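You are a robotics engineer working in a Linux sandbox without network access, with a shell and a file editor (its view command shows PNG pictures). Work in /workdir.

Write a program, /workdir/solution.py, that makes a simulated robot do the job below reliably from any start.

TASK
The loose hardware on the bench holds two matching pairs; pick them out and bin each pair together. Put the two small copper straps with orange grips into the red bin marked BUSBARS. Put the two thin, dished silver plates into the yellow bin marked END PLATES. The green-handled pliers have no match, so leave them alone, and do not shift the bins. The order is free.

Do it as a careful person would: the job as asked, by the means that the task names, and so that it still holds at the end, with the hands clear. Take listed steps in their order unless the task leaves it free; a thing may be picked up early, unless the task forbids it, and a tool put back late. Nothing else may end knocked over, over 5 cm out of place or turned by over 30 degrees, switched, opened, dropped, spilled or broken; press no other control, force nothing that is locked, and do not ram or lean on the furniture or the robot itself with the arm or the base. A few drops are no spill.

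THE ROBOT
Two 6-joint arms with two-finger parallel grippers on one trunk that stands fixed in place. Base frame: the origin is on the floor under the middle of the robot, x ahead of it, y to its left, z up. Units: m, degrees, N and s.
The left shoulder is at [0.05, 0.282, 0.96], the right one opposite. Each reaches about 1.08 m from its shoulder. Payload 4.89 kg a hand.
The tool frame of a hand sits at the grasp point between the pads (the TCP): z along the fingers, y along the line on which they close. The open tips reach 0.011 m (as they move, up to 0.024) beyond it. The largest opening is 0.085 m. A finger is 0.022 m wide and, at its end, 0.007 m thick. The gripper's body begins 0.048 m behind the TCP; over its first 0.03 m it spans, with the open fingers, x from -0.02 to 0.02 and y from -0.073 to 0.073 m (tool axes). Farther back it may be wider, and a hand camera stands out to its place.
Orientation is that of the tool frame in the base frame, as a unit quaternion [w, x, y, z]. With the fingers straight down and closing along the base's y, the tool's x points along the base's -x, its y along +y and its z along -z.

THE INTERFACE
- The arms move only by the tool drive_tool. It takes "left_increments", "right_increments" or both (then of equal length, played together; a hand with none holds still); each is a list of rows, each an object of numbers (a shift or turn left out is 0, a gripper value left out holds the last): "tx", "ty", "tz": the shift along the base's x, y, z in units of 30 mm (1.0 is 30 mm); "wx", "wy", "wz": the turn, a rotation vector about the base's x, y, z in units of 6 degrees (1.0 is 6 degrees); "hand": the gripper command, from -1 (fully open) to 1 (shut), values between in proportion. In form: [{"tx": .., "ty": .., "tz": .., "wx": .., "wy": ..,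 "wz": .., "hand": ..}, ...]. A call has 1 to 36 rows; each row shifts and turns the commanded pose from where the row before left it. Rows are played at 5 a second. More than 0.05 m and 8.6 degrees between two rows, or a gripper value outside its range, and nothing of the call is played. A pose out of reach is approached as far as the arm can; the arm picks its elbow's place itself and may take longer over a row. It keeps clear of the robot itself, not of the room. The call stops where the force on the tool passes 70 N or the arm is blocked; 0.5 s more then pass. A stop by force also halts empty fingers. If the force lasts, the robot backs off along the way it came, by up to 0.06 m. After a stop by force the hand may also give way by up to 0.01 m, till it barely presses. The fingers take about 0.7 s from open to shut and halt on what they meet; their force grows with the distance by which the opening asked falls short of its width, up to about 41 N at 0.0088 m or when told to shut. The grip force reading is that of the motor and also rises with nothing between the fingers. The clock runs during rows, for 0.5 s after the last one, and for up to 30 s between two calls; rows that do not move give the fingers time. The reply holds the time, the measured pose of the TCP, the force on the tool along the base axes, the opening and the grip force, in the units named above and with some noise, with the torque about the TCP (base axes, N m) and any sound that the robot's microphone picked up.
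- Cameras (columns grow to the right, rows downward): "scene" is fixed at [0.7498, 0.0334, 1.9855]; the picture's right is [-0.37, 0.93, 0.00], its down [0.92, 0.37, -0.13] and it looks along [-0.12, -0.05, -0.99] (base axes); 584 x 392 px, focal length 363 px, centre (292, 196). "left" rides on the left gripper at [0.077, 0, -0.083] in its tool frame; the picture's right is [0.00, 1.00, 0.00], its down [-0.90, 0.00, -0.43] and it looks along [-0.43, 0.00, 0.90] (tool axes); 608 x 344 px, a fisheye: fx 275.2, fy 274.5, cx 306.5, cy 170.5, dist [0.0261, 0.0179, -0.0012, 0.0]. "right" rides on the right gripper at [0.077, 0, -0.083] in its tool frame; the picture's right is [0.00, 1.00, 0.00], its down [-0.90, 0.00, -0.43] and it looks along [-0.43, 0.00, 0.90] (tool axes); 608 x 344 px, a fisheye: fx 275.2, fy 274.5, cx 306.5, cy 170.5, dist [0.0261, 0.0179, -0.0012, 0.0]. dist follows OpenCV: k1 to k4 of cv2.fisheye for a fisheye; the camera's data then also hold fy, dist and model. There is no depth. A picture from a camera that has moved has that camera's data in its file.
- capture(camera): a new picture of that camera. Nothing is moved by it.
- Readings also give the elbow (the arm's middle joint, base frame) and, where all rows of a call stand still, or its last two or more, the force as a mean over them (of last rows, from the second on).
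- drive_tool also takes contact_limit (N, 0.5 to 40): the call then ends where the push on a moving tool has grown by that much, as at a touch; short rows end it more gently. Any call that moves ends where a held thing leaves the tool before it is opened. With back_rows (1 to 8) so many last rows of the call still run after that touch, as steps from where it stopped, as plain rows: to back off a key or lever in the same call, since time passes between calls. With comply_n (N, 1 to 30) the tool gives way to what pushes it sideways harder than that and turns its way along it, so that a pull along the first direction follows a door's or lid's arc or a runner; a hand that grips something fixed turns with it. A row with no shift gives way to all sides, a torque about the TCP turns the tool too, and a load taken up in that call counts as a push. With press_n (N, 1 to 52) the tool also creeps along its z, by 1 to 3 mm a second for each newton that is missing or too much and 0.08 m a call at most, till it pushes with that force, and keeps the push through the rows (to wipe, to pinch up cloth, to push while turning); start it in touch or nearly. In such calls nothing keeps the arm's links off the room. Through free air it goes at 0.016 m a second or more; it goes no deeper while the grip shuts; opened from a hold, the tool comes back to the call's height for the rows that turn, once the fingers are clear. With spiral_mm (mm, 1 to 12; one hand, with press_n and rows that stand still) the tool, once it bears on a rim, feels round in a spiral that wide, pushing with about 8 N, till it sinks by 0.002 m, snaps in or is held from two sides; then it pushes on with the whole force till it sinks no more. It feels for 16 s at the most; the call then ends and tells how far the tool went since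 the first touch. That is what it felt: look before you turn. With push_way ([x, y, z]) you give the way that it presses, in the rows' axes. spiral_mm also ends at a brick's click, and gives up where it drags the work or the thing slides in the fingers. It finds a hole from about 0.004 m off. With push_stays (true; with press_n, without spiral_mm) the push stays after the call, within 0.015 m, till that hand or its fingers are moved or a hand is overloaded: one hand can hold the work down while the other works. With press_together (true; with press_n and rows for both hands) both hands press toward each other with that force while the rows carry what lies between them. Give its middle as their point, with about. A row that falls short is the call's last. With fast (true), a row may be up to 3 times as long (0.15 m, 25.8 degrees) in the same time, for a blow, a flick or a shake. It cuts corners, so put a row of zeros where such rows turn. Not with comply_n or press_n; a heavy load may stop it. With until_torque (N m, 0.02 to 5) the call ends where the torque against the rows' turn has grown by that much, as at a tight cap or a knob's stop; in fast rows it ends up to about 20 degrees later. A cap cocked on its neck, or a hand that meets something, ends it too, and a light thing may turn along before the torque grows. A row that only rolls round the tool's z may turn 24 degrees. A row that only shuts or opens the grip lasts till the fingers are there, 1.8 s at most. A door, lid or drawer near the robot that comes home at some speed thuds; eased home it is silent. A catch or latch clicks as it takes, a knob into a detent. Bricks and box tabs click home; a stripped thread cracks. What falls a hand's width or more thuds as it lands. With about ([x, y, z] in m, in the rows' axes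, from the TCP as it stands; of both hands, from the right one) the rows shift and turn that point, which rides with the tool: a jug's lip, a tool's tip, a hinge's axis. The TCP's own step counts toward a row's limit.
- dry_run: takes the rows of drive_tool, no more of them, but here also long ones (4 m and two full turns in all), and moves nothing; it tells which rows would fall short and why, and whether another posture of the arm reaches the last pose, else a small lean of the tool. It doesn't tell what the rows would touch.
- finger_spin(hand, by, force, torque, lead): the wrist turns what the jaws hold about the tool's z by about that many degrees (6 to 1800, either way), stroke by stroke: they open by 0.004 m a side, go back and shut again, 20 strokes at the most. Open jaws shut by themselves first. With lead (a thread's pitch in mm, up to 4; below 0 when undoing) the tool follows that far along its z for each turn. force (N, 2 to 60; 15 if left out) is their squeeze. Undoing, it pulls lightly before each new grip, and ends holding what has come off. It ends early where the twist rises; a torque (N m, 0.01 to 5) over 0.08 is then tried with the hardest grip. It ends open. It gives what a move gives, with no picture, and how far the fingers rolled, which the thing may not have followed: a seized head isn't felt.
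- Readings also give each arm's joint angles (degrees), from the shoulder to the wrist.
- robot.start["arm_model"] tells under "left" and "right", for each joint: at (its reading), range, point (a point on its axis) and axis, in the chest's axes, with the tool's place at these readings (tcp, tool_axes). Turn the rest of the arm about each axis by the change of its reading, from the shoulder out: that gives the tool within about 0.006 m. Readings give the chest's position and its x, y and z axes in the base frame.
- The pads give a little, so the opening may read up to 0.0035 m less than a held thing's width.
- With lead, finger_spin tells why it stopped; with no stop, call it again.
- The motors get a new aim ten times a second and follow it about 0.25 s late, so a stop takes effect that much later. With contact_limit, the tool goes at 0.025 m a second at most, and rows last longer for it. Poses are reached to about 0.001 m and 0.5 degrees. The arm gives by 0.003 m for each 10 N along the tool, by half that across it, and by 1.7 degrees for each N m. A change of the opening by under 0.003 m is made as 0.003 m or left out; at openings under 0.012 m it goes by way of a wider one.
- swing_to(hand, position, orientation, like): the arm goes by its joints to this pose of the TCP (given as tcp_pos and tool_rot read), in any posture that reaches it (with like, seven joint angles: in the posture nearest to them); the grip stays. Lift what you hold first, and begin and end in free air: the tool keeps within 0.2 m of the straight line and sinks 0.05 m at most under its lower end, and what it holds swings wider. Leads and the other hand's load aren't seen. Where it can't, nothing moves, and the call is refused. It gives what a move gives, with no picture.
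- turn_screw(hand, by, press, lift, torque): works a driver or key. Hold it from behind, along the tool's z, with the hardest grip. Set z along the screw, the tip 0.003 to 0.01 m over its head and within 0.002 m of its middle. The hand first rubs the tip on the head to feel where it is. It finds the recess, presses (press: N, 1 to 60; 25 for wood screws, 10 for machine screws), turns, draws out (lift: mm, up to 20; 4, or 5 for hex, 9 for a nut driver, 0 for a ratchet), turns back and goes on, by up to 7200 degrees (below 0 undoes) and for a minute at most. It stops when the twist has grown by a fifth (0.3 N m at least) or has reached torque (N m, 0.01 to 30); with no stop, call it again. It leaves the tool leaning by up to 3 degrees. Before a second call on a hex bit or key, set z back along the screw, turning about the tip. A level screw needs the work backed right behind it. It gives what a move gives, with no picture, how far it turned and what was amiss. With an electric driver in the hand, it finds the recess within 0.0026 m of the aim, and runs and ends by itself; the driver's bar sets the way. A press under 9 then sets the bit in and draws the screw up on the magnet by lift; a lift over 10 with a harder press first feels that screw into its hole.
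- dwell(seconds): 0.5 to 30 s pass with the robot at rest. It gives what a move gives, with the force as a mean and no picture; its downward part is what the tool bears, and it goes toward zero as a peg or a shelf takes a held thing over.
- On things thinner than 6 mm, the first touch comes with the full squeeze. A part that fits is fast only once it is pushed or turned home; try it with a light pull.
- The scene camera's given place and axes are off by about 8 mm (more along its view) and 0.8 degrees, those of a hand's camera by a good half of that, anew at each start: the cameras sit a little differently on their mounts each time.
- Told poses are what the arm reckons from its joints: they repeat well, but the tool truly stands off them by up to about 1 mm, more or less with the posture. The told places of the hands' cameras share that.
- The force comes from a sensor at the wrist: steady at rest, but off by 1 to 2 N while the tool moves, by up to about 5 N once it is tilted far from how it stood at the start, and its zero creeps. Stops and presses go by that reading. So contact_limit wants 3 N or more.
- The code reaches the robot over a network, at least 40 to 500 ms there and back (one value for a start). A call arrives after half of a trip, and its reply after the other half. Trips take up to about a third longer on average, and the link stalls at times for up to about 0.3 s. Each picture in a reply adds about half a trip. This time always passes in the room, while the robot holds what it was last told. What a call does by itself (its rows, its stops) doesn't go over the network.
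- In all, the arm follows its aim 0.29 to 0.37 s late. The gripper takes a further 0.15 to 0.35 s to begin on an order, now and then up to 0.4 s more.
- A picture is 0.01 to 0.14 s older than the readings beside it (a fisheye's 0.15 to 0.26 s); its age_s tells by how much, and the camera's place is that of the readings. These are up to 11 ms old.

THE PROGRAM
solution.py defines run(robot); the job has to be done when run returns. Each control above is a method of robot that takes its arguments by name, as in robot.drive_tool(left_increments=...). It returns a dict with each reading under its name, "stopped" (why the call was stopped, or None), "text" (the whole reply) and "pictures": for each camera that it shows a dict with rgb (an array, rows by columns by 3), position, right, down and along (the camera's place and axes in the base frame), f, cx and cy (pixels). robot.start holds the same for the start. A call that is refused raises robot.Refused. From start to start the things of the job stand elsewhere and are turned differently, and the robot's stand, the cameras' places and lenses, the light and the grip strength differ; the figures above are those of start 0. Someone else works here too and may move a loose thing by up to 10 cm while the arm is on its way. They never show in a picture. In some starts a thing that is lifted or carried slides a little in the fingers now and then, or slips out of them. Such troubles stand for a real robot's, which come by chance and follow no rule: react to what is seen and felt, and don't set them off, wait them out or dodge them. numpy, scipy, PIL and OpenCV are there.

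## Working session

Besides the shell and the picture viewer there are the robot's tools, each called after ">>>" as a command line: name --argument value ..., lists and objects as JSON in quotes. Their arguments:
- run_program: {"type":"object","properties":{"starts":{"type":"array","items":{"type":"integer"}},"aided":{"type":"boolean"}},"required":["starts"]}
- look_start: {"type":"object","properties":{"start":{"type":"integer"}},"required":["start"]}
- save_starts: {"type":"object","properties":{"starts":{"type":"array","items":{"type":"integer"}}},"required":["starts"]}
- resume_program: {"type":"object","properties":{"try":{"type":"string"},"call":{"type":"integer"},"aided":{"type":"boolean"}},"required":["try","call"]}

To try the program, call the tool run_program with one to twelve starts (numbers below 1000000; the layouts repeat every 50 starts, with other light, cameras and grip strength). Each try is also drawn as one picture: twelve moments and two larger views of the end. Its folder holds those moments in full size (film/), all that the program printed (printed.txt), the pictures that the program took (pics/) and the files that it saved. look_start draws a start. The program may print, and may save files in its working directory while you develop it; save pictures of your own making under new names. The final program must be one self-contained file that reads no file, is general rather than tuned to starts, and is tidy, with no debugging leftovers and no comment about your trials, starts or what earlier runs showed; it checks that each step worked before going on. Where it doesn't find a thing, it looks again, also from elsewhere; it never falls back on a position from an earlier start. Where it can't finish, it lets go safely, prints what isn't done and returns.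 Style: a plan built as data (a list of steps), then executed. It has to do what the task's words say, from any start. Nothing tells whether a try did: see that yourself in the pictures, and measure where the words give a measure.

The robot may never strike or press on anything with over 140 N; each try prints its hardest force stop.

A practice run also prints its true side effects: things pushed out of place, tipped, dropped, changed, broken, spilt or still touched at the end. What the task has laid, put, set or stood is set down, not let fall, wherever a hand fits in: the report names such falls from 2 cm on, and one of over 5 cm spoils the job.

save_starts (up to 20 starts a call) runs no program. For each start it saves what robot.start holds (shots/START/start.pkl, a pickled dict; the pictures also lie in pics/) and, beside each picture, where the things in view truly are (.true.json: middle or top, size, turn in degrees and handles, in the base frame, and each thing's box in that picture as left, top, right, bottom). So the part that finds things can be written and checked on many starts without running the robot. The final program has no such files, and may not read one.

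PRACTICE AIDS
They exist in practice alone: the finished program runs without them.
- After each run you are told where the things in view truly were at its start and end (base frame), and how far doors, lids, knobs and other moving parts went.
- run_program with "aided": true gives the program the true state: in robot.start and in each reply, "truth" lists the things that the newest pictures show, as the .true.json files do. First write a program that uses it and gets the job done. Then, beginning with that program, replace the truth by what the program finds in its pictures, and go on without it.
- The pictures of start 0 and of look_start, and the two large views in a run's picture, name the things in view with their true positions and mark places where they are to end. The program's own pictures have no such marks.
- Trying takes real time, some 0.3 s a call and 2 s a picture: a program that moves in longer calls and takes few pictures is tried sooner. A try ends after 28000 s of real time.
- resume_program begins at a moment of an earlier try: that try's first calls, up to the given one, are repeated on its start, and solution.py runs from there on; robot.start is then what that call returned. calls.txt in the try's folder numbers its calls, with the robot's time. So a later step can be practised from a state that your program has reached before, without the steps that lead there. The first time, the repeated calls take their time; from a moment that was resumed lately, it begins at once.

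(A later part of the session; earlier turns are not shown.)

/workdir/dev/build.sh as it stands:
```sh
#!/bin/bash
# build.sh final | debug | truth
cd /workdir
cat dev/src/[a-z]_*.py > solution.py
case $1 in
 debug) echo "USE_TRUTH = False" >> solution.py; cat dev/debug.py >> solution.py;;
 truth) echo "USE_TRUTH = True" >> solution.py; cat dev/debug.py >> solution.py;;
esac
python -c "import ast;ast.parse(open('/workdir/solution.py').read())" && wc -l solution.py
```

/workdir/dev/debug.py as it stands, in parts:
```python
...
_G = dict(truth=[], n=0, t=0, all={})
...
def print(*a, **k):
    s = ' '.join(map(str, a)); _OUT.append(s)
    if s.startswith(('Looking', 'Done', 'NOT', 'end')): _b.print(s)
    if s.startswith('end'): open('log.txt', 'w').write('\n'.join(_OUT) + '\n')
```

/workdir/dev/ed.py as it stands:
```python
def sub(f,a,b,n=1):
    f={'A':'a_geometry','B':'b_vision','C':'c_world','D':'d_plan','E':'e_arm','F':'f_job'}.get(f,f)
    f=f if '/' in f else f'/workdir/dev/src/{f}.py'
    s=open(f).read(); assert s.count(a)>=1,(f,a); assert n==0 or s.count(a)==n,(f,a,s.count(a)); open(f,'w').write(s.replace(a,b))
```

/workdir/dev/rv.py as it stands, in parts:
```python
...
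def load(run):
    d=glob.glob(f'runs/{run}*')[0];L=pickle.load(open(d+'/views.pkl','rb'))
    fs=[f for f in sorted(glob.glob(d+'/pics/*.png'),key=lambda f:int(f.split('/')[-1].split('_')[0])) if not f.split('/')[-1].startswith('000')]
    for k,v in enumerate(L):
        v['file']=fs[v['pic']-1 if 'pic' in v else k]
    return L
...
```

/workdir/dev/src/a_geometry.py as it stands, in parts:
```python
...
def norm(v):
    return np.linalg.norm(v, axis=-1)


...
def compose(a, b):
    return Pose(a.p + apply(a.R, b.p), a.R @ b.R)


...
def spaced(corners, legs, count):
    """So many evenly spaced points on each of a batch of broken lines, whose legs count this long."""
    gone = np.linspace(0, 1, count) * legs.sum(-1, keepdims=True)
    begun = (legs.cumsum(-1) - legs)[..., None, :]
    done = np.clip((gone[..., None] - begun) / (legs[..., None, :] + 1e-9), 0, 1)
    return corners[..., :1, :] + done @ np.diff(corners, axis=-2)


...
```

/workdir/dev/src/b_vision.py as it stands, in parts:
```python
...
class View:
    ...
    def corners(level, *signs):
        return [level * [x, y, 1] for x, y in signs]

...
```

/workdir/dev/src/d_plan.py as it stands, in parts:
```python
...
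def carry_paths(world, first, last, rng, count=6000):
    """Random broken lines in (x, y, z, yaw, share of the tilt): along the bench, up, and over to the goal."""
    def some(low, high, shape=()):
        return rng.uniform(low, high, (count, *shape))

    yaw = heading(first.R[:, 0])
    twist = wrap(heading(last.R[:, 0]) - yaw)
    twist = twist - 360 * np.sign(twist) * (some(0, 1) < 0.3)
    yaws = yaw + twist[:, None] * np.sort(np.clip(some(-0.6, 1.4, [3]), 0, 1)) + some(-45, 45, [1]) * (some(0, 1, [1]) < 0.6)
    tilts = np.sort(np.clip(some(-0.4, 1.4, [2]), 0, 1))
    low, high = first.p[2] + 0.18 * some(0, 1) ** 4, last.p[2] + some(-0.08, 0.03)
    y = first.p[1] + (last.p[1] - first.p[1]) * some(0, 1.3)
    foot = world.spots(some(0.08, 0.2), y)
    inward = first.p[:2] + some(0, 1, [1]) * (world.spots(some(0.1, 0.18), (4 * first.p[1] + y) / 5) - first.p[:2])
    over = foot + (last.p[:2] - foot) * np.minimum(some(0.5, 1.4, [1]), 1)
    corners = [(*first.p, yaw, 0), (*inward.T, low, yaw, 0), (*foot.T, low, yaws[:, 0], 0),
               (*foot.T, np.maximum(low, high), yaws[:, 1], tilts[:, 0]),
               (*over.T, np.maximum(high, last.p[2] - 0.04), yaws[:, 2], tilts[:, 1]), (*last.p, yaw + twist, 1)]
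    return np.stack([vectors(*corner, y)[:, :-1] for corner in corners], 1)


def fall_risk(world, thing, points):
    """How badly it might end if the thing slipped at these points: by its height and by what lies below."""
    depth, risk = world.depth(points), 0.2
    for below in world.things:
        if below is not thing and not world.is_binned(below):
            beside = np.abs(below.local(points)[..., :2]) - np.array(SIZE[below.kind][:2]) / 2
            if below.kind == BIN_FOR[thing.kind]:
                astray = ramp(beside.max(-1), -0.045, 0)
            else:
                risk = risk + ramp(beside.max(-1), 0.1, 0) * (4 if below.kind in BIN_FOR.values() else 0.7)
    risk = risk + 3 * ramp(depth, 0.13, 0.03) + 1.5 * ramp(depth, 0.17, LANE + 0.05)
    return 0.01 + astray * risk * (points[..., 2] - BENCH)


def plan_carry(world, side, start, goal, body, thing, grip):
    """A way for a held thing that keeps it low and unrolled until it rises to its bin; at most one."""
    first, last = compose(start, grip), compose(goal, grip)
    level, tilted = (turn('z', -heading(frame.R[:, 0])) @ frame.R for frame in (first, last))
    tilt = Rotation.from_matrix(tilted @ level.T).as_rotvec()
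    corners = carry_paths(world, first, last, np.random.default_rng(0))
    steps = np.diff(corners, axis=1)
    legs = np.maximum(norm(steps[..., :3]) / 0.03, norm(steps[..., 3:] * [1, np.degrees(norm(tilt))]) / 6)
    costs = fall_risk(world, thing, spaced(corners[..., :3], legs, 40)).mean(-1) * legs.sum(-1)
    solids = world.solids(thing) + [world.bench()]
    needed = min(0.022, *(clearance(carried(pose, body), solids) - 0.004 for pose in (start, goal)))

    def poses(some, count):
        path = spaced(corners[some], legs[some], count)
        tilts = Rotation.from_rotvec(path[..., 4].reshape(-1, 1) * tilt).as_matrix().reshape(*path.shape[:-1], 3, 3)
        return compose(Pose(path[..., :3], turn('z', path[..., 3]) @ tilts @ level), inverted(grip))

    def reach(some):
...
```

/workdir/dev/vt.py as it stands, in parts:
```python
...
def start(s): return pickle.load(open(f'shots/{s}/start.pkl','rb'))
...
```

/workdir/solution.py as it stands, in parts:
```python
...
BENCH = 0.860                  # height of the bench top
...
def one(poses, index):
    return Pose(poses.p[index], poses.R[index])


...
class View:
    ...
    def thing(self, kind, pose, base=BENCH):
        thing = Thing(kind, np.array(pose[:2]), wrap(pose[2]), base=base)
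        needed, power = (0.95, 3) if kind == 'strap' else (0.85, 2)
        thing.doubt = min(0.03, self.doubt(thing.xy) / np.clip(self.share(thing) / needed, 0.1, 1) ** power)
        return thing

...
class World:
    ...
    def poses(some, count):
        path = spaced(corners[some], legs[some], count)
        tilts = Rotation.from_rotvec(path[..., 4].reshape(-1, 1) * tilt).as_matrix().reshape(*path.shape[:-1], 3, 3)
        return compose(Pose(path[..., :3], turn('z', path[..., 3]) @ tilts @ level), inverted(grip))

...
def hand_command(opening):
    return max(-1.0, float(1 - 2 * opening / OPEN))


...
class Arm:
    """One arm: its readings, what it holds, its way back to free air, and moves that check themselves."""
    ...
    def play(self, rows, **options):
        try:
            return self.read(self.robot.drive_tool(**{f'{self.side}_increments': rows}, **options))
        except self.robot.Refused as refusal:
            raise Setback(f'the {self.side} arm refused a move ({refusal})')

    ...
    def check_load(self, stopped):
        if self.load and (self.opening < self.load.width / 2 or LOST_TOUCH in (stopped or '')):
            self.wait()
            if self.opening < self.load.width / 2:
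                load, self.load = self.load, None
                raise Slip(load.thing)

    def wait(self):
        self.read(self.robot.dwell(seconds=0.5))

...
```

View /workdir/runs/030_start8/film.png

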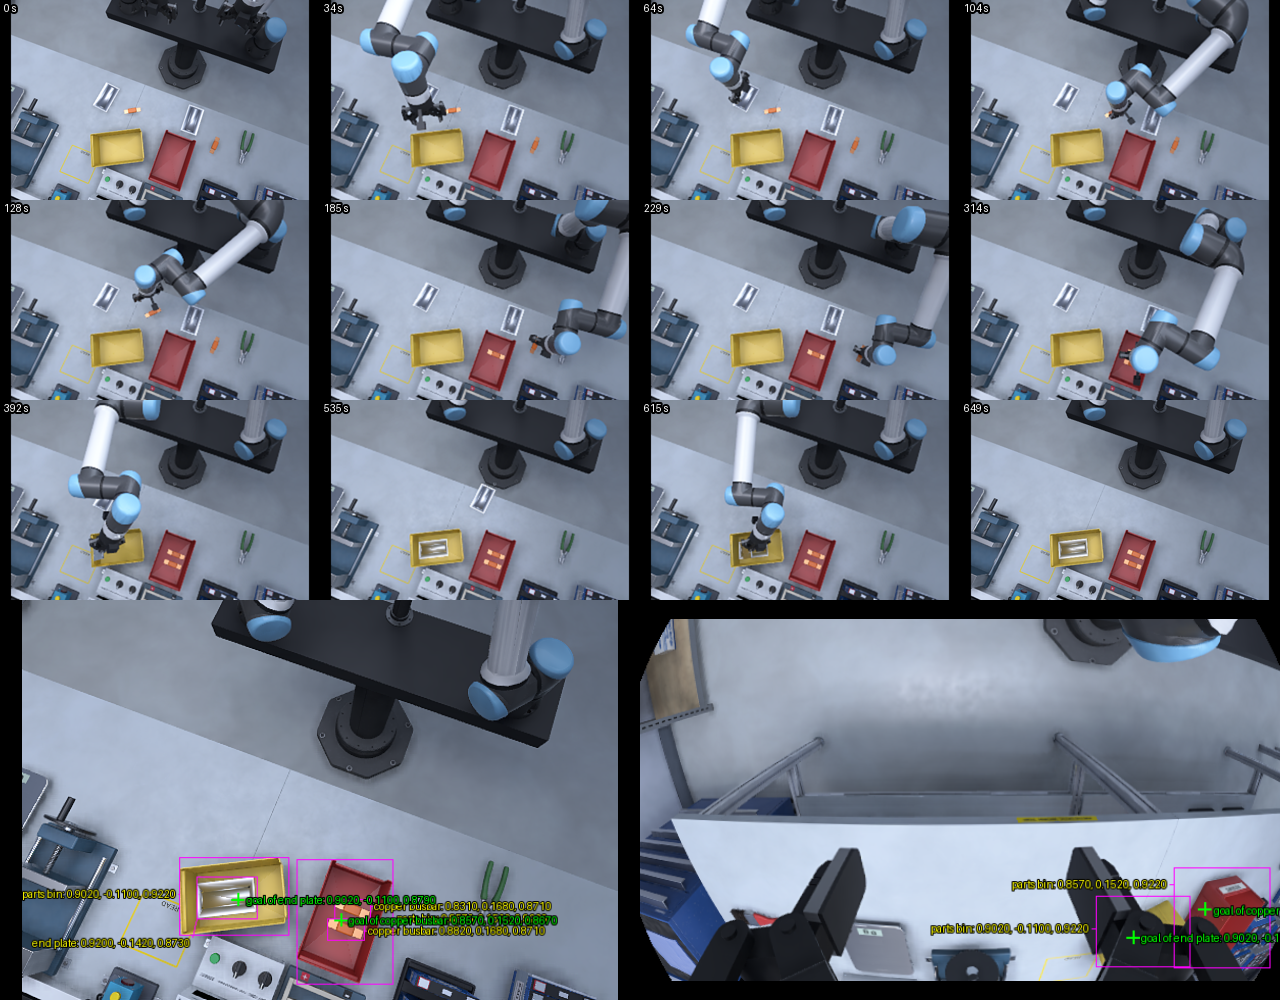

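>>> run_program --starts '[16,17,18,19,50,51,52,53,54,55,56,57]' --aided true

```text
start 16: the program ran to its end; ended at 706 s after 356 calls; force stops 0; side effects: none; picture: runs/031_start16/film.png
truly, at the start (base frame, m): copper busbar middle [0.582, -0.022, 0.867], turned -166.0 degrees; parts bin middle [0.853, -0.198, 0.922], turned -82.0 degrees; copper busbar middle [0.574, -0.309, 0.867], turned 134.0 degrees; end plate middle [0.65, -0.136, 0.863], turned 92.0 degrees; parts bin middle [0.87, -0.395, 0.922], turned -90.0 degrees; end plate middle [0.642, -0.625, 0.863], turned 77.0 degrees
truly, at the end (base frame, m): copper busbar middle [0.897, -0.176, 0.871], turned 58.0 degrees; parts bin middle [0.853, -0.198, 0.923], turned -82.0 degrees; copper busbar middle [0.826, -0.191, 0.871], turned 98.0 degrees; end plate middle [0.907, -0.39, 0.867], turned 0.0 degrees; parts bin middle [0.87, -0.395, 0.922], turned -90.0 degrees; end plate middle [0.907, -0.393, 0.873], turned -180.0 degrees
truly, parts that move: tester start button slides from 0 (shut) to 5 (open) mm: -0 at the start, -0 to -0 on the way, -0 at the end; tester mode dial turns from 0 (shut) to 100 (open) degrees: 0 at the start, 0 to 0 on the way, 0 at the end; press screw handwheel turns from 0 (shut) to 1800 (open) degrees: 0 at the start, 0 to 0 on the way, 0 at the end; press jaw slides from 0 (shut) to 20 (open) mm: 0 at the start, 0 to 0 on the way, 0 at the end; bench scale tare button slides from 0 (shut) to 2 (open) mm: -0 at the start, -0 to -0 on the way, -0 at the end; tester power switch turns from 0 (shut) to 90 (open) degrees: 0 at the start, 0 to 0 on the way, 0 at the end; reader trigger button slides from 0 (shut) to 5 (open) mm: -0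 at the start, -0 to -0 on the way, -0 at the end; tester probe lid turns from 0 (shut) to 108 (open) degrees: 108 at the start, 108 to 108 on the way, 108 at the end
Looking again: the strap slipped out of the fingers.
Done: 2 of 2 straps are in the red bin.
Done: 2 of 2 plates are in the yellow bin.
end t=706 calls 356 pics 57 cpu 123

start 17: the program ran to its end; ended at 598 s after 274 calls; force stops 0; side effects: none; picture: runs/031_start17/film.png
truly, at the start (base frame, m): copper busbar middle [0.657, 0.231, 0.867], turned 113.0 degrees; parts bin middle [0.921, 0.186, 0.922], turned 7.0 degrees; copper busbar middle [0.662, -0.052, 0.867], turned -21.0 degrees; end plate middle [0.692, 0.056, 0.863], turned -163.0 degrees; parts bin middle [0.899, -0.193, 0.922], turned 66.0 degrees; end plate middle [0.65, -0.342, 0.863], turned 110.0 degrees
truly, at the end (base frame, m): copper busbar middle [0.939, 0.188, 0.871], turned -33.0 degrees; parts bin middle [0.921, 0.186, 0.922], turned 7.0 degrees; copper busbar middle [0.891, 0.128, 0.871], turned -82.0 degrees; end plate middle [0.936, -0.21, 0.867], turned 156.0 degrees; parts bin middle [0.902, -0.195, 0.922], turned 66.0 degrees; end plate middle [0.934, -0.213, 0.873], turned 156.0 degrees
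truly, parts that move: tester probe lid turns from 0 (shut) to 108 (open) degrees: 108 at the start, 108 to 108 on the way, 108 at the end; press screw handwheel turns from 0 (shut) to 1800 (open) degrees: 0 at the start, 0 to 0 on the way, 0 at the end; tester power switch turns from 0 (shut) to 90 (open) degrees: 0 at the start, 0 to 0 on the way, 0 at the end; tester mode dial turns from 0 (shut) to 100 (open) degrees: 0 at the start, 0 to 0 on the way, 0 at the end; tester start button slides from 0 (shut) to 5 (open) mm: -0 at the start, -0 to -0 on the way, -0 at the end; reader trigger button slides from 0 (shut) to 5 (open) mm: -0 at the start, -0 to -0 on the way, -0 at the end; press jaw slides from 0 (shut) to 20 (open) mm: 0 at the start, 0 to 0 on the way, 0 at the end
Done: 2 of 2 straps are in the red bin.
Done: 2 of 2 plates are in the yellow bin.
end t=597 calls 274 pics 37 cpu 92

start 18: the program ran to its end; ended at 537 s after 261 calls; force stops 0; side effects: none; picture: runs/031_start18/film.png
truly, at the start (base frame, m): copper busbar middle [0.822, 0.207, 0.867], turned 97.0 degrees; parts bin middle [0.968, 0.116, 0.922], turned 171.0 degrees; copper busbar middle [0.721, 0.049, 0.867], turned -13.0 degrees; end plate middle [0.707, 0.191, 0.863], turned 114.0 degrees; parts bin middle [0.934, -0.196, 0.922], turned -6.0 degrees; end plate middle [0.756, -0.404, 0.863], turned -7.0 degrees
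truly, at the end (base frame, m): copper busbar middle [1.019, 0.16, 0.871], turned 101.0 degrees; parts bin middle [0.968, 0.116, 0.922], turned 171.0 degrees; copper busbar middle [0.994, 0.141, 0.871], turned -79.0 degrees; end plate middle [0.939, -0.158, 0.867], turned -96.0 degrees; parts bin middle [0.934, -0.195, 0.922], turned -6.0 degrees; end plate middle [0.938, -0.158, 0.873], turned 84.0 degrees
truly, parts that move: tester power switch turns from 0 (shut) to 90 (open) degrees: 0 at the start, 0 to 0 on the way, 0 at the end; tester mode dial turns from 0 (shut) to 100 (open) degrees: 0 at the start, 0 to 0 on the way, 0 at the end; tester probe lid turns from 0 (shut) to 108 (open) degrees: 108 at the start, 108 to 108 on the way, 108 at the end; tester start button slides from 0 (shut) to 5 (open) mm: -0 at the start, -0 to -0 on the way, -0 at the end; reader trigger button slides from 0 (shut) to 5 (open) mm: -0 at the start, -0 to -0 on the way, -0 at the end; press screw handwheel turns from 0 (shut) to 1800 (open) degrees: 0 at the start, 0 to 0 on the way, 0 at the end; press jaw slides from 0 (shut) to 20 (open) mm: 0 at the start, 0 to 0 on the way, 0 at the end
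Done: 2 of 2 straps are in the red bin.
Done: 2 of 2 plates are in the yellow bin.
end t=537 calls 261 pics 42 cpu 95

start 19: the program ran to its end; ended at 644 s after 308 calls; force stops 0; side effects: none; picture: runs/031_start19/film.png
truly, at the start (base frame, m): copper busbar middle [0.655, 0.27, 0.867], turned -164.0 degrees; parts bin middle [0.916, 0.046, 0.922], turned -89.0 degrees; copper busbar middle [0.684, -0.189, 0.867], turned 33.0 degrees; end plate middle [0.732, 0.021, 0.863], turned 94.0 degrees; parts bin middle [0.902, -0.19, 0.922], turned -62.0 degrees; end plate middle [0.793, -0.396, 0.863], turned -2.0 degrees
truly, at the end (base frame, m): copper busbar middle [0.89, 0.042, 0.871], turned -128.0 degrees; parts bin middle [0.916, 0.046, 0.922], turned -89.0 degrees; copper busbar middle [0.966, 0.044, 0.871], turned 51.0 degrees; end plate middle [0.935, -0.172, 0.867], turned 28.0 degrees; parts bin middle [0.903, -0.19, 0.922], turned -62.0 degrees; end plate middle [0.934, -0.17, 0.873], turned 28.0 degrees
truly, parts that move: tester power switch turns from 0 (shut) to 90 (open) degrees: 0 at the start, 0 to 0 on the way, 0 at the end; tester mode dial turns from 0 (shut) to 100 (open) degrees: 0 at the start, 0 to 0 on the way, 0 at the end; tester start button slides from 0 (shut) to 5 (open) mm: -0 at the start, -0 to -0 on the way, -0 at the end; tester probe lid turns from 0 (shut) to 108 (open) degrees: 108 at the start, 108 to 108 on the way, 108 at the end; reader trigger button slides from 0 (shut) to 5 (open) mm: -0 at the start, -0 to -0 on the way, -0 at the end; press screw handwheel turns from 0 (shut) to 1800 (open) degrees: 0 at the start, 0 to 0 on the way, 0 at the end; press jaw slides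 from 0 (shut) to 20 (open) mm: 0 at the start, 0 to 0 on the way, 0 at the end; bench scale tare button slides from 0 (shut) to 2 (open) mm: -0 at the start, -0 to -0 on the way, -0 at the end
Looking again: the strap slipped out of the fingers.
Done: 2 of 2 straps are in the red bin.
Done: 2 of 2 plates are in the yellow bin.
end t=644 calls 308 pics 52 cpu 116

start 50: the program ran to its end; ended at 546 s after 241 calls; force stops 0; side effects: none; picture: runs/031_start50/film.png
truly, at the start (base frame, m): copper busbar middle [0.795, 0.319, 0.867], turned 110.0 degrees; parts bin middle [0.929, 0.102, 0.922], turned 4.0 degrees; copper busbar middle [0.624, -0.133, 0.867], turned -110.0 degrees; end plate middle [0.695, 0.086, 0.863], turned -169.0 degrees; parts bin middle [0.92, -0.131, 0.922], turned -90.0 degrees; end plate middle [0.754, -0.321, 0.863], turned -103.0 degrees
truly, at the end (base frame, m): copper busbar middle [0.943, 0.1, 0.882], turned 46.0 degrees; parts bin middle [0.929, 0.102, 0.922], turned 4.0 degrees; copper busbar middle [0.967, 0.101, 0.871], turned 95.0 degrees; end plate middle [0.957, -0.137, 0.867], turned 180.0 degrees; parts bin middle [0.921, -0.131, 0.922], turned -90.0 degrees; end plate middle [0.957, -0.132, 0.873], turned 0.0 degrees
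truly, parts that move: tester mode dial turns from 0 (shut) to 100 (open) degrees: 0 at the start, 0 to 0 on the way, 0 at the end; tester start button slides from 0 (shut) to 5 (open) mm: -0 at the start, -0 to -0 on the way, -0 at the end; tester power switch turns from 0 (shut) to 90 (open) degrees: 0 at the start, 0 to 0 on the way, 0 at the end; press screw handwheel turns from 0 (shut) to 1800 (open) degrees: 0 at the start, 0 to 0 on the way, 0 at the end; press jaw slides from 0 (shut) to 20 (open) mm: 0 at the start, 0 to 0 on the way, 0 at the end; tester probe lid turns from 0 (shut) to 108 (open) degrees: 108 at the start, 108 to 108 on the way, 108 at the end; reader trigger button slides from 0 (shut) to 5 (open) mm: -0 at the start, -0 to -0 on the way, -0 at the end; bench scale tare button slides from 0 (shut) to 2 (open) mm: -0 at the start, -0 to -0 on the way, -0 at the end
Done: 2 of 2 straps are in the red bin.
Done: 2 of 2 plates are in the yellow bin.
end t=545 calls 241 pics 38 cpu 81

start 51: the program ran to its end; ended at 591 s after 292 calls; force stops 0; side effects: none; picture: runs/031_start51/film.png
truly, at the start (base frame, m): copper busbar middle [0.624, 0.115, 0.867], turned -167.0 degrees; parts bin middle [0.839, 0.044, 0.922], turned 10.0 degrees; copper busbar middle [0.623, -0.093, 0.867], turned 102.0 degrees; end plate middle [0.64, 0.026, 0.863], turned 0.0 degrees; parts bin middle [0.87, -0.224, 0.922], turned -90.0 degrees; end plate middle [0.751, -0.493, 0.863], turned -115.0 degrees
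truly, at the end (base frame, m): copper busbar middle [0.814, 0.036, 0.871], turned -80.0 degrees; parts bin middle [0.839, 0.044, 0.922], turned 10.0 degrees; copper busbar middle [0.867, 0.047, 0.871], turned 100.0 degrees; parts bin middle [0.871, -0.224, 0.922], turned -90.0 degrees; end plate middle [0.908, -0.22, 0.873], turned -180.0 degrees
truly, parts that move: tester power switch turns from 0 (shut) to 90 (open) degrees: 0 at the start, 0 to 0 on the way, 0 at the end; press screw handwheel turns from 0 (shut) to 1800 (open) degrees: 0 at the start, 0 to 0 on the way, 0 at the end; press jaw slides from 0 (shut) to 20 (open) mm: 0 at the start, 0 to 0 on the way, 0 at the end; bench scale tare button slides from 0 (shut) to 2 (open) mm: -0 at the start, -0 to -0 on the way, -0 at the end; tester start button slides from 0 (shut) to 5 (open) mm: -0 at the start, -0 to -0 on the way, -0 at the end; tester mode dial turns from 0 (shut) to 100 (open) degrees: 0 at the start, 0 to 0 on the way, 0 at the end; tester probe lid turns from 0 (shut) to 108 (open) degrees: 108 at the start, 108 to 108 on the way, 108 at the end; reader trigger button slides from 0 (shut) to 5 (open) mm: -0 at the start, -0 to -0 on the way, -0 at the end
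Done: 2 of 2 straps are in the red bin.
Done: 2 of 2 plates are in the yellow bin.
end t=591 calls 292 pics 42 cpu 111

start 52: the program ran to its end; ended at 564 s after 296 calls; force stops 0; side effects: none; picture: runs/031_start52/film.png
truly, at the start (base frame, m): copper busbar middle [0.581, 0.28, 0.867], turned 57.0 degrees; parts bin middle [0.843, 0.151, 0.922], turned -172.0 degrees; copper busbar middle [0.65, -0.01, 0.867], turned 0.0 degrees; end plate middle [0.587, 0.108, 0.863], turned -100.0 degrees; parts bin middle [0.833, -0.122, 0.922], turned 168.0 degrees; end plate middle [0.598, -0.126, 0.863], turned 100.0 degrees; pliers middle [0.671, 0.472, 0.868], turned 0.0 degrees
truly, at the end (base frame, m): copper busbar middle [0.856, 0.156, 0.871], turned 7.0 degrees; parts bin middle [0.843, 0.151, 0.922], turned -172.0 degrees; copper busbar middle [0.826, 0.202, 0.871], turned -173.0 degrees; parts bin middle [0.834, -0.117, 0.922], turned 168.0 degrees; end plate middle [0.84, -0.08, 0.873], turned 78.0 degrees; pliers middle [0.671, 0.472, 0.868], turned 0.0 degrees; battery cell middle [0.924, 0.421, 0.912], turned -90.0 degrees; cell stack middle [0.875, 0.67, 0.908], turned -88.0 degrees; battery cell middle [0.982, 0.42, 0.912], turned -90.0 degrees; battery cell middle [1.04, 0.419, 0.912], turned -90.0 degrees; cell tray middle [1.04, 0.42, 0.875], turned -90.0 degrees; battery cell middle [1.098, 0.421, 0.912], turned -90.0 degrees; cell stack middle [1.045, 0.665, 0.908], turned -93.0 degrees
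truly, parts that move: tester power switch turns from 0 (shut) to 90 (open) degrees: 0 at the start, 0 to 0 on the way, 0 at the end; tester mode dial turns from 0 (shut) to 100 (open) degrees: 0 at the start, 0 to 0 on the way, 0 at the end; tester start button slides from 0 (shut) to 5 (open) mm: -0 at the start, -0 to -0 on the way, -0 at the end; tester probe lid turns from 0 (shut) to 108 (open) degrees: 108 at the start, 108 to 108 on the way, 108 at the end; reader trigger button slides from 0 (shut) to 5 (open) mm: -0 at the start, -0 to -0 on the way, -0 at the end; press screw handwheel turns from 0 (shut) to 1800 (open) degrees: 0 at the start, 0 to 0 on the way, 0 at the end
Done: 2 of 2 straps are in the red bin.
Done: 2 of 2 plates are in the yellow bin.
end t=563 calls 296 pics 51 cpu 109

start 53: the program ran to its end; ended at 699 s after 341 calls; force stops 0; side effects: none; picture: runs/031_start53/film.png
truly, at the start (base frame, m): copper busbar middle [0.569, 0.14, 0.867], turned 122.0 degrees; parts bin middle [0.816, -0.072, 0.922], turned -11.0 degrees; copper busbar middle [0.52, -0.443, 0.867], turned 63.0 degrees; end plate middle [0.577, -0.097, 0.863], turned 36.0 degrees; parts bin middle [0.82, -0.305, 0.922], turned -90.0 degrees; end plate middle [0.638, -0.532, 0.863], turned 110.0 degrees
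truly, at the end (base frame, m): copper busbar middle [0.82, -0.125, 0.871], turned 168.0 degrees; parts bin middle [0.816, -0.072, 0.923], turned -11.0 degrees; copper busbar middle [0.83, -0.074, 0.871], turned 169.0 degrees; end plate middle [0.857, -0.299, 0.867], turned 0.0 degrees; parts bin middle [0.82, -0.305, 0.922], turned -90.0 degrees; end plate middle [0.857, -0.304, 0.873], turned 180.0 degrees
truly, parts that move: tester mode dial turns from 0 (shut) to 100 (open) degrees: 0 at the start, 0 to 0 on the way, 0 at the end; tester start button slides from 0 (shut) to 5 (open) mm: -0 at the start, -0 to -0 on the way, -0 at the end; tester power switch turns from 0 (shut) to 90 (open) degrees: 0 at the start, 0 to 0 on the way, 0 at the end; press screw handwheel turns from 0 (shut) to 1800 (open) degrees: 0 at the start, 0 to 0 on the way, 0 at the end; press jaw slides from 0 (shut) to 20 (open) mm: 0 at the start, 0 to 0 on the way, 0 at the end; bench scale tare button slides from 0 (shut) to 2 (open) mm: -0 at the start, -0 to -0 on the way, -0 at the end; tester probe lid turns from 0 (shut) to 108 (open) degrees: 108 at the start, 108 to 108 on the way, 108 at the end; reader trigger button slides from 0 (shut) to 5 (open) mm: -0 at the start, -0 to -0 on the way, -0 at the end
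Done: 2 of 2 straps are in the red bin.
Done: 2 of 2 plates are in the yellow bin.
end t=699 calls 341 pics 53 cpu 125

start 54: the program ran to its end; ended at 559 s after 249 calls; force stops 0; side effects: none; picture: runs/031_start54/film.png
truly, at the start (base frame, m): copper busbar middle [0.751, 0.343, 0.867], turned 180.0 degrees; parts bin middle [0.936, 0.067, 0.922], turned 5.0 degrees; copper busbar middle [0.747, -0.02, 0.867], turned -13.0 degrees; end plate middle [0.681, 0.149, 0.863], turned 165.0 degrees; parts bin middle [0.904, -0.248, 0.922], turned -99.0 degrees; end plate middle [0.673, -0.299, 0.863], turned -43.0 degrees
truly, at the end (base frame, m): copper busbar middle [0.941, 0.043, 0.871], turned -65.0 degrees; parts bin middle [0.936, 0.067, 0.922], turned 5.0 degrees; copper busbar middle [0.977, 0.072, 0.871], turned -85.0 degrees; end plate middle [0.941, -0.251, 0.867], turned 171.0 degrees; parts bin middle [0.904, -0.248, 0.922], turned -99.0 degrees; end plate middle [0.941, -0.254, 0.873], turned -9.0 degrees
truly, parts that move: tester power switch turns from 0 (shut) to 90 (open) degrees: 0 at the start, 0 to 0 on the way, 0 at the end; tester mode dial turns from 0 (shut) to 100 (open) degrees: 0 at the start, 0 to 0 on the way, 0 at the end; tester start button slides from 0 (shut) to 5 (open) mm: -0 at the start, -0 to -0 on the way, -0 at the end; tester probe lid turns from 0 (shut) to 108 (open) degrees: 108 at the start, 108 to 108 on the way, 108 at the end; press screw handwheel turns from 0 (shut) to 1800 (open) degrees: 0 at the start, 0 to 0 on the way, 0 at the end; reader trigger button slides from 0 (shut) to 5 (open) mm: -0 at the start, -0 to -0 on the way, -0 at the end; press jaw slides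 from 0 (shut) to 20 (open) mm: 0 at the start, 0 to 0 on the way, 0 at the end
Done: 2 of 2 straps are in the red bin.
Done: 2 of 2 plates are in the yellow bin.
end t=558 calls 249 pics 39 cpu 99

start 55: the program ran to its end; ended at 674 s after 292 calls; force stops 0; side effects: none; picture: runs/031_start55/film.png
truly, at the start (base frame, m): copper busbar middle [0.64, 0.02, 0.867], turned -44.0 degrees; parts bin middle [0.82, 0.112, 0.922], turned 6.0 degrees; copper busbar middle [0.596, -0.157, 0.867], turned -5.0 degrees; end plate middle [0.61, 0.131, 0.863], turned -4.0 degrees; parts bin middle [0.893, -0.216, 0.922], turned 29.0 degrees; end plate middle [0.614, -0.317, 0.863], turned 102.0 degrees
truly, at the end (base frame, m): copper busbar middle [0.812, 0.057, 0.871], turned 5.0 degrees; parts bin middle [0.82, 0.112, 0.922], turned 6.0 degrees; copper busbar middle [0.81, 0.108, 0.871], turned 7.0 degrees; end plate middle [0.925, -0.243, 0.867], turned -60.0 degrees; parts bin middle [0.894, -0.219, 0.922], turned 30.0 degrees; end plate middle [0.917, -0.248, 0.873], turned 119.0 degrees
truly, parts that move: tester start button slides from 0 (shut) to 5 (open) mm: -0 at the start, -0 to -0 on the way, -0 at the end; press screw handwheel turns from 0 (shut) to 1800 (open) degrees: 0 at the start, 0 to 0 on the way, 0 at the end; tester mode dial turns from 0 (shut) to 100 (open) degrees: 0 at the start, 0 to 0 on the way, 0 at the end; tester probe lid turns from 0 (shut) to 108 (open) degrees: 108 at the start, 108 to 108 on the way, 108 at the end; tester power switch turns from 0 (shut) to 90 (open) degrees: 0 at the start, 0 to 0 on the way, 0 at the end; press jaw slides from 0 (shut) to 20 (open) mm: 0 at the start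, 0 to 0 on the way, 0 at the end; reader trigger button slides from 0 (shut) to 5 (open) mm: -0 at the start, -0 to -0 on the way, -0 at the end
Looking again: the strap slipped out of the fingers.
Done: 2 of 2 straps are in the red bin.
Done: 2 of 2 plates are in the yellow bin.
end t=674 calls 292 pics 41 cpu 89

start 56: the program ran to its end; ended at 519 s after 237 calls; force stops 0; side effects: none; picture: runs/031_start56/film.png
truly, at the start (base frame, m): copper busbar middle [0.557, 0.367, 0.867], turned -36.0 degrees; parts bin middle [0.827, 0.11, 0.922], turned 26.0 degrees; copper busbar middle [0.538, -0.067, 0.867], turned -104.0 degrees; end plate middle [0.588, 0.2, 0.863], turned -125.0 degrees; parts bin middle [0.837, -0.25, 0.922], turned -47.0 degrees; end plate middle [0.639, -0.132, 0.863], turned -92.0 degrees
truly, at the end (base frame, m): copper busbar middle [0.865, 0.068, 0.871], turned -153.0 degrees; parts bin middle [0.827, 0.11, 0.922], turned 26.0 degrees; copper busbar middle [0.842, 0.117, 0.871], turned -154.0 degrees; end plate middle [0.865, -0.225, 0.867], turned -137.0 degrees; parts bin middle [0.837, -0.249, 0.922], turned -47.0 degrees; end plate middle [0.864, -0.224, 0.873], turned -137.0 degrees
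truly, parts that move: tester power switch turns from 0 (shut) to 90 (open) degrees: 0 at the start, 0 to 0 on the way, 0 at the end; tester probe lid turns from 0 (shut) to 108 (open) degrees: 108 at the start, 108 to 108 on the way, 108 at the end; tester start button slides from 0 (shut) to 5 (open) mm: -0 at the start, -0 to -0 on the way, -0 at the end; tester mode dial turns from 0 (shut) to 100 (open) degrees: 0 at the start, 0 to 0 on the way, 0 at the end; reader trigger button slides from 0 (shut) to 5 (open) mm: -0 at the start, -0 to -0 on the way, -0 at the end; press screw handwheel turns from 0 (shut) to 1800 (open) degrees: 0 at the start, 0 to 0 on the way, 0 at the end; press jaw slides from 0 (shut) to 20 (open) mm: 0 at the start, 0 to 0 on the way, 0 at the end
Done: 2 of 2 straps are in the red bin.
Done: 2 of 2 plates are in the yellow bin.
end t=519 calls 237 pics 37 cpu 82

start 57: the program ran to its end; ended at 644 s after 324 calls; force stops 0; side effects: none; picture: runs/031_start57/film.png
truly, at the start (base frame, m): copper busbar middle [0.678, 0.195, 0.867], turned 136.0 degrees; parts bin middle [0.842, -0.009, 0.922], turned 14.0 degrees; copper busbar middle [0.587, -0.282, 0.867], turned -152.0 degrees; end plate middle [0.66, 0.005, 0.863], turned 98.0 degrees; parts bin middle [0.87, -0.279, 0.922], turned -90.0 degrees; end plate middle [0.605, -0.47, 0.863], turned 111.0 degrees
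truly, at the end (base frame, m): copper busbar middle [0.82, -0.016, 0.871], turned 103.0 degrees; parts bin middle [0.842, -0.009, 0.922], turned 14.0 degrees; copper busbar middle [0.876, -0.027, 0.871], turned -96.0 degrees; end plate middle [0.908, -0.283, 0.867], turned 0.0 degrees; parts bin middle [0.871, -0.279, 0.922], turned -90.0 degrees; end plate middle [0.908, -0.274, 0.873], turned 180.0 degrees
truly, parts that move: tester power switch turns from 0 (shut) to 90 (open) degrees: 0 at the start, 0 to 0 on the way, 0 at the end; tester mode dial turns from 0 (shut) to 100 (open) degrees: 0 at the start, 0 to 0 on the way, 0 at the end; press screw handwheel turns from 0 (shut) to 1800 (open) degrees: 0 at the start, 0 to 0 on the way, 0 at the end; tester start button slides from 0 (shut) to 5 (open) mm: -0 at the start, -0 to -0 on the way, -0 at the end; press jaw slides from 0 (shut) to 20 (open) mm: 0 at the start, 0 to 0 on the way, 0 at the end; tester probe lid turns from 0 (shut) to 108 (open) degrees: 108 at the start, 108 to 108 on the way, 108 at the end; reader trigger button slides from 0 (shut) to 5 (open) mm: -0 at the start, -0 to -0 on the way, -0 at the end; bench scale tare button slides from 0 (shut) to 2 (open) mm: -0 at the start, -0 to -0 on the way, -0 at the end
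Done: 2 of 2 straps are in the red bin.
Done: 2 of 2 plates are in the yellow bin.
end t=644 calls 324 pics 52 cpu 133
```

```bash
cd /workdir; grep -H "slipped" runs/*/log.txt runs/0[01]*/printed.txt runs/02[0-6]*/printed.txt 2>/dev/null | sed 's/Looking again: the//; s/out of the fingers.//' | sort | uniq -c; grep -h "in hand" runs/0{27,28,29,30,31}*/log.txt | awk '{print}' | python -c "
import sys,re
for l in sys.stdin:
    v=[float(x) for x in re.search(r'\[(.*)\]',l).group(1).split()]
    if max(map(abs,v))>4.5: print(l.strip()[28:])
"; grep -h "touch " runs/03[01]*/log.txt | awk '{print $3}' | sort -n | tr '\n' ' '
```

```text
      2 runs/026_start0/printed.txt: strap slipped 
      2 runs/026_start3/printed.txt: strap slipped 
      1 runs/028_start8/log.txt: strap slipped 
      1 runs/029_start12/log.txt: plate slipped 
      2 runs/029_start13/log.txt: plate slipped 
      1 runs/029_start13/log.txt: strap slipped 
      1 runs/029_start14/log.txt: strap slipped 
      2 runs/030_start12/log.txt: strap slipped 
      2 runs/030_start3/log.txt: strap slipped 
      2 runs/030_start8/log.txt: strap slipped 
      1 runs/031_start16/log.txt: strap slipped 
      1 runs/031_start19/log.txt: strap slipped 
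      1 runs/031_start55/log.txt: strap slipped 
 [7.8 0.3 1.7] yaw -171.0 want 1 tilt 60 want 60
 [2.4 0.2 6.4] yaw -61.0 want -61 tilt 60 want 60
 [ 9.5 -0.1  8.1] yaw 105.0 want -74 tilt 60 want 60
 [-0.1  0.1  7. ] yaw 104.0 want -76 tilt 60 want 60
 [4.6 0.2 8.6] yaw 112.0 want -72 tilt 60 want 60
 [-0.3  0.  11. ] yaw 109.0 want -74 tilt 60 want 60
 [ 3.1  0.1 15.3] yaw 106.0 want -80 tilt 60 want 60
 [-0.7  1.  10.6] yaw 105.0 want -77 tilt 60 want 60
 [-8.2 -0.4 -1.7] yaw -8.0 want -2 tilt 60 want 60
 [-0.4  0.1  4.9] yaw -90.0 want 90 tilt 1 want 0
 [ 7.7  0.1 10.5] yaw -56.0 want -62 tilt 60 want 60
 [ 2.5  0.2 10.2] yaw -59.0 want -62 tilt 61 want 60
 [ 3.  -0.8  5. ] yaw 2.0 want 0 tilt 60 want 60
 [-1.7 -0.3  8. ] yaw 28.0 want 28 tilt 60 want 60
 [-2.2 -0.4  5.7] yaw 28.0 want 29 tilt 60 want 60
 [-4.5 -0.3  5.2] yaw 178.0 want -1 tilt 60 want 60
 [0.9 0.2 6.1] yaw 1.0 want 0 tilt 60 want 60
-2.3 -1.5 -1.3 -1.3 -1.1 -1.1 -1.0 -1.0 -1.0 -1.0 -0.9 -0.9 -0.9 -0.9 -0.8 -0.8 -0.8 -0.8 -0.8 -0.7 -0.6 -0.6 -0.5 -0.5 -0.5 -0.5 -0.5 -0.5 -0.5 -0.5 -0.5 -0.5 -0.4 -0.4 -0.4 -0.4 -0.4 -0.4 -0.4 -0.4 -0.4 -0.4 -0.4 -0.4 -0.3 -0.3 -0.3 -0.3 -0.3 -0.3 -0.3 -0.3 -0.3 -0.3 -0.2 -0.2 -0.2 -0.2 -0.2 -0.2 -0.2 -0.2 -0.2 -0.2 -0.1 -0.1 -0.1 -0.1 -0.1 -0.1 -0.1 -0.1 -0.1 -0.1 -0.0 0.0 0.0 0.0 0.0 0.0 0.0 0.0 0.0 0.0 0.0 0.0 0.1 0.1 0.1 0.1 0.1 0.1 0.1 0.2 0.2 0.2 0.3 0.3 0.3 0.4 0.4 0.4 0.5 0.5 0.7 0.9 1.0 1.2 1.3 2.9 4.4 4.7 4.9 5.2 5.3 5.4 5.4 5.5 5.5 5.6 5.6 5.6 5.7 6.0 6.0 6.2 6.3 6.6 7.2 9.5 9.5 10.0 14.6 14.9 15.1 23.3 grep: runs/027*/log.txt: No such file or directory
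```

```bash
cd /workdir; cat dev/t8.py; cat dev/ed.py
```

```text
import sys; sys.path.insert(0,'dev')
from rv import *
from S import *
def job(d):
  L=load(d.split('/')[1]);o=[]
  for k,v in enumerate(L[:-1]):
    nx=L[k+1]
    if v['stage']=='pinch' and nx['stage']!='pinch' and nx['stage']!='inspect':
        w=world(v);p=min(w.unsorted('plate'),key=lambda p:norm(p.xy-v['tool'][0][:2]))
        pin=plan_pinch(w,p,plan_holds(w,p))
        if not pin: o.append(f'{d} {k} NOPINCH');continue
        if pin.perch: goal=pin.perch.way_up[1]
        else:
            lay=plan_lay(w,pin.side,p,pin.grip);goal,_=entry_poses(w,w.bin('yellow'),lay,pin.grip)
        body=np.vstack([hand_points(0.006),carried(pin.grip,hull_of('plate'))]);side,grip,start=pin.side,pin.grip,pin.way_up[1]
    elif v['stage']=='pick' and nx['stage']=='set_down':
        w=world(v);p=min(w.unsorted('strap'),key=lambda p:norm(p.xy-v['tool'][0][:2]));side=v['cam']
        grip=Pose(*nx['load'][1]);body=np.vstack([hand_points(nx['opening']),carried(grip,hull_of('strap'))])
        start=hover_over(w,side,Pose(*v['tool']),body,p,0.035);goal=Pose(*nx['tool'])
        if not start: o.append(f'{d} {k} NOHOVER');continue
    else: continue
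    t0=time.time();way=next(plan_carry(w,side,start,goal,body,p,grip),None);dt=time.time()-t0
    old=next(plan_route(w,side,start,goal,body,p),None)
    def risk(way):
        if way is None: return 'NONE'
        th=thinned(way,0.03,6);m=compose(th,grip);return '%.2f/%d'%(fall_risk(w,p,m.p).sum(),len(th.p))
    o.append(f'{d[5:]} {k} {p.kind} {side} from {compose(start,grip).p} to {compose(goal,grip).p} new {risk(way)} old {risk(old)} t{dt:.1f}')
  return '\n'.join(o)
from multiprocessing import Pool
with Pool(2) as P:
    for r in P.imap(job,sorted(glob.glob('runs/'+sys.argv[1]))): print(r)
def sub(f,a,b,n=1):
    f={'A':'a_geometry','B':'b_vision','C':'c_world','D':'d_plan','E':'e_arm','F':'f_job'}.get(f,f)
    f=f if '/' in f else f'/workdir/dev/src/{f}.py'
    s=open(f).read(); assert s.count(a)>=1,(f,a); assert n==0 or s.count(a)==n,(f,a,s.count(a)); open(f,'w').write(s.replace(a,b))
```

```bash
cd /workdir; export OMP_NUM_THREADS=1; cat > /tmp/e1.py <<'EOF'
from ed import sub
sub('D', """    costs = fall_risk(world, thing, spaced(corners[..., :3], legs, 40)).mean(-1) * legs.sum(-1)
""", """    marks = spaced(corners, legs, 40)
    slope = np.sin(marks[..., 4] * norm(tilt))
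    costs = (0.01 + fall_risk(world, thing, marks[..., :3]) * (1 + 4 * slope)).mean(-1) * legs.sum(-1)
""")
sub('D', "    return 0.01 + astray * risk", "    return astray * risk")
sub('D', "tilts = np.sort(np.clip(some(-0.4, 1.4, [2]), 0, 1))", "tilts = np.sort(np.clip(some(-1.2, 1.3, [2]), 0, 1))")
sub('D', "keeps it low and unrolled until it rises to its bin", "keeps it low and level until it rises to its bin")
sub('dev/t8.py', """m=compose(th,grip);return '%.2f/%d'%(fall_risk(w,p,m.p).sum(),len(th.p))""",
 """m=compose(th,grip);tl=np.sqrt(1-np.minimum(1,m.R[:,2,2]**2));r=fall_risk(w,p,m.p);return '%.2f/%.2f/%d'%(r.sum(),(r*tl).sum(),len(th.p))""")
sub('dev/t8.py', "from {compose(start,grip).p} to {compose(goal,grip).p} ", "")
EOF
PYTHONPATH=dev python /tmp/e1.py; dev/build.sh final; python dev/t8.py '031_start1*' | grep plate;  python dev/t8.py '030*' | grep plate
```

```text
1893 solution.py
031_start16 33 plate right new 3.92/0.00/35 old 18.39/9.47/31 t0.3
031_start16 53 plate right new 3.84/0.00/33 old 18.20/9.42/30 t0.4
031_start17 18 plate right new 0.81/0.01/25 old 9.69/3.31/24 t0.2
031_start17 33 plate right new 0.89/0.01/26 old 7.39/2.06/23 t0.3
031_start18 24 plate right new 1.30/0.01/32 old 12.93/7.70/31 t0.2
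031_start18 38 plate right new 1.22/0.01/29 old 6.35/2.87/31 t0.1
031_start19 27 plate right new 2.31/0.00/30 old 15.66/6.40/24 t0.4
031_start19 48 plate right new 1.46/0.00/25 old 3.61/0.39/27 t0.6
030_start12 31 plate right new 3.12/0.22/32 old 17.44/7.95/34 t0.2
030_start12 58 plate right new 2.66/0.00/33 old 9.77/3.38/29 t0.2
030_start13 21 plate right new 0.88/0.00/34 old 10.49/8.53/40 t0.2
030_start13 35 plate right new 1.10/0.00/28 old 12.64/9.30/40 t0.3
030_start14 25 plate right new 1.27/0.00/32 old 12.51/5.54/29 t0.2
030_start14 38 plate right new 1.13/0.00/32 old 10.29/4.24/28 t0.2
030_start15 24 plate right new 1.03/0.00/26 old 12.51/4.51/22 t0.3
030_start15 41 plate left new 0.85/0.02/24 old 4.39/1.81/25 t0.2
030_start3 33 plate right new 1.69/0.00/34 old 18.30/8.65/27 t0.2
030_start3 59 plate right new 1.90/0.00/33 old 18.82/8.94/27 t0.2
030_start8 31 plate right new 2.72/0.06/36 old 15.06/5.67/26 t0.2
030_start8 45 plate right new 1.64/0.00/28 old 6.55/2.23/26 t0.2
```

```bash
cd /workdir; cat >> dev/debug.py <<'EOF'

# drop tests: the harness opens the jaws once during a carry
if INJECT:
    _follow = Arm.follow
    def _fi(self, poses, opening=None, **options):
        kind, mode = INJECT.split('-')[:2]
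        if self.load and self.load.thing.kind == kind and len(poses.p) > 14 and not options and _G['stage'] in ('lay', 'set_down'):
            rng = _G.setdefault('rng', np.random.default_rng(int(abs(self.robot.start['pictures']['scene']['position'][0]) * 1e6) + len(INJECT)))
            _G.setdefault('nth', int(rng.integers(2))); _G['carries'] = _G.get('carries', -1) + 1
            if _G['carries'] == _G['nth']:
                m = compose(poses, self.load.grip); tilt = np.degrees(np.arccos(np.clip(np.abs(m.R[:, 2, 2]), 0, 1)))
                ok = np.flatnonzero(tilt > 30 if mode == 'tilt' else m.p[:, 2] > BENCH + 0.12 if mode == 'high' else tilt < 30)
                k = max(1, int(rng.choice(ok)) if len(ok) else len(tilt) // 2)
                _follow(self, one(poses, np.s_[:k]))
                print('Looking: INJECT carry %d row %d/%d at %s tilt %.0f' % (_G['nth'], k, len(tilt), m.p[k - 1], tilt[k - 1]))
                w = self.opening
                if kind == 'plate' and tilt[k - 1] < 30:
                    self.play([{'hand': hand_command(0.05)}])
                else:
                    self.play([{'hand': hand_command(w + 0.008)}])
                self.wait(); self.play([{'hand': 1.0}]); self.check_load('left the tool')
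                return _follow(self, one(poses, np.s_[k:]))
        return _follow(self, poses, opening, **options)
    Arm.follow = _fi
EOF
sed -i 's|debug) echo "USE_TRUTH = False"|debug) echo "USE_TRUTH = False; INJECT = '"'"'$2'"'"'"|; s|truth) echo "USE_TRUTH = True"|truth) echo "USE_TRUTH = True; INJECT = None"|' dev/build.sh; dev/build.sh debug plate-tilt; grep -n "^USE_TRUTH" solution.py
```

```text
2035 solution.py
1894:USE_TRUTH = False; INJECT = 'plate-tilt'
```

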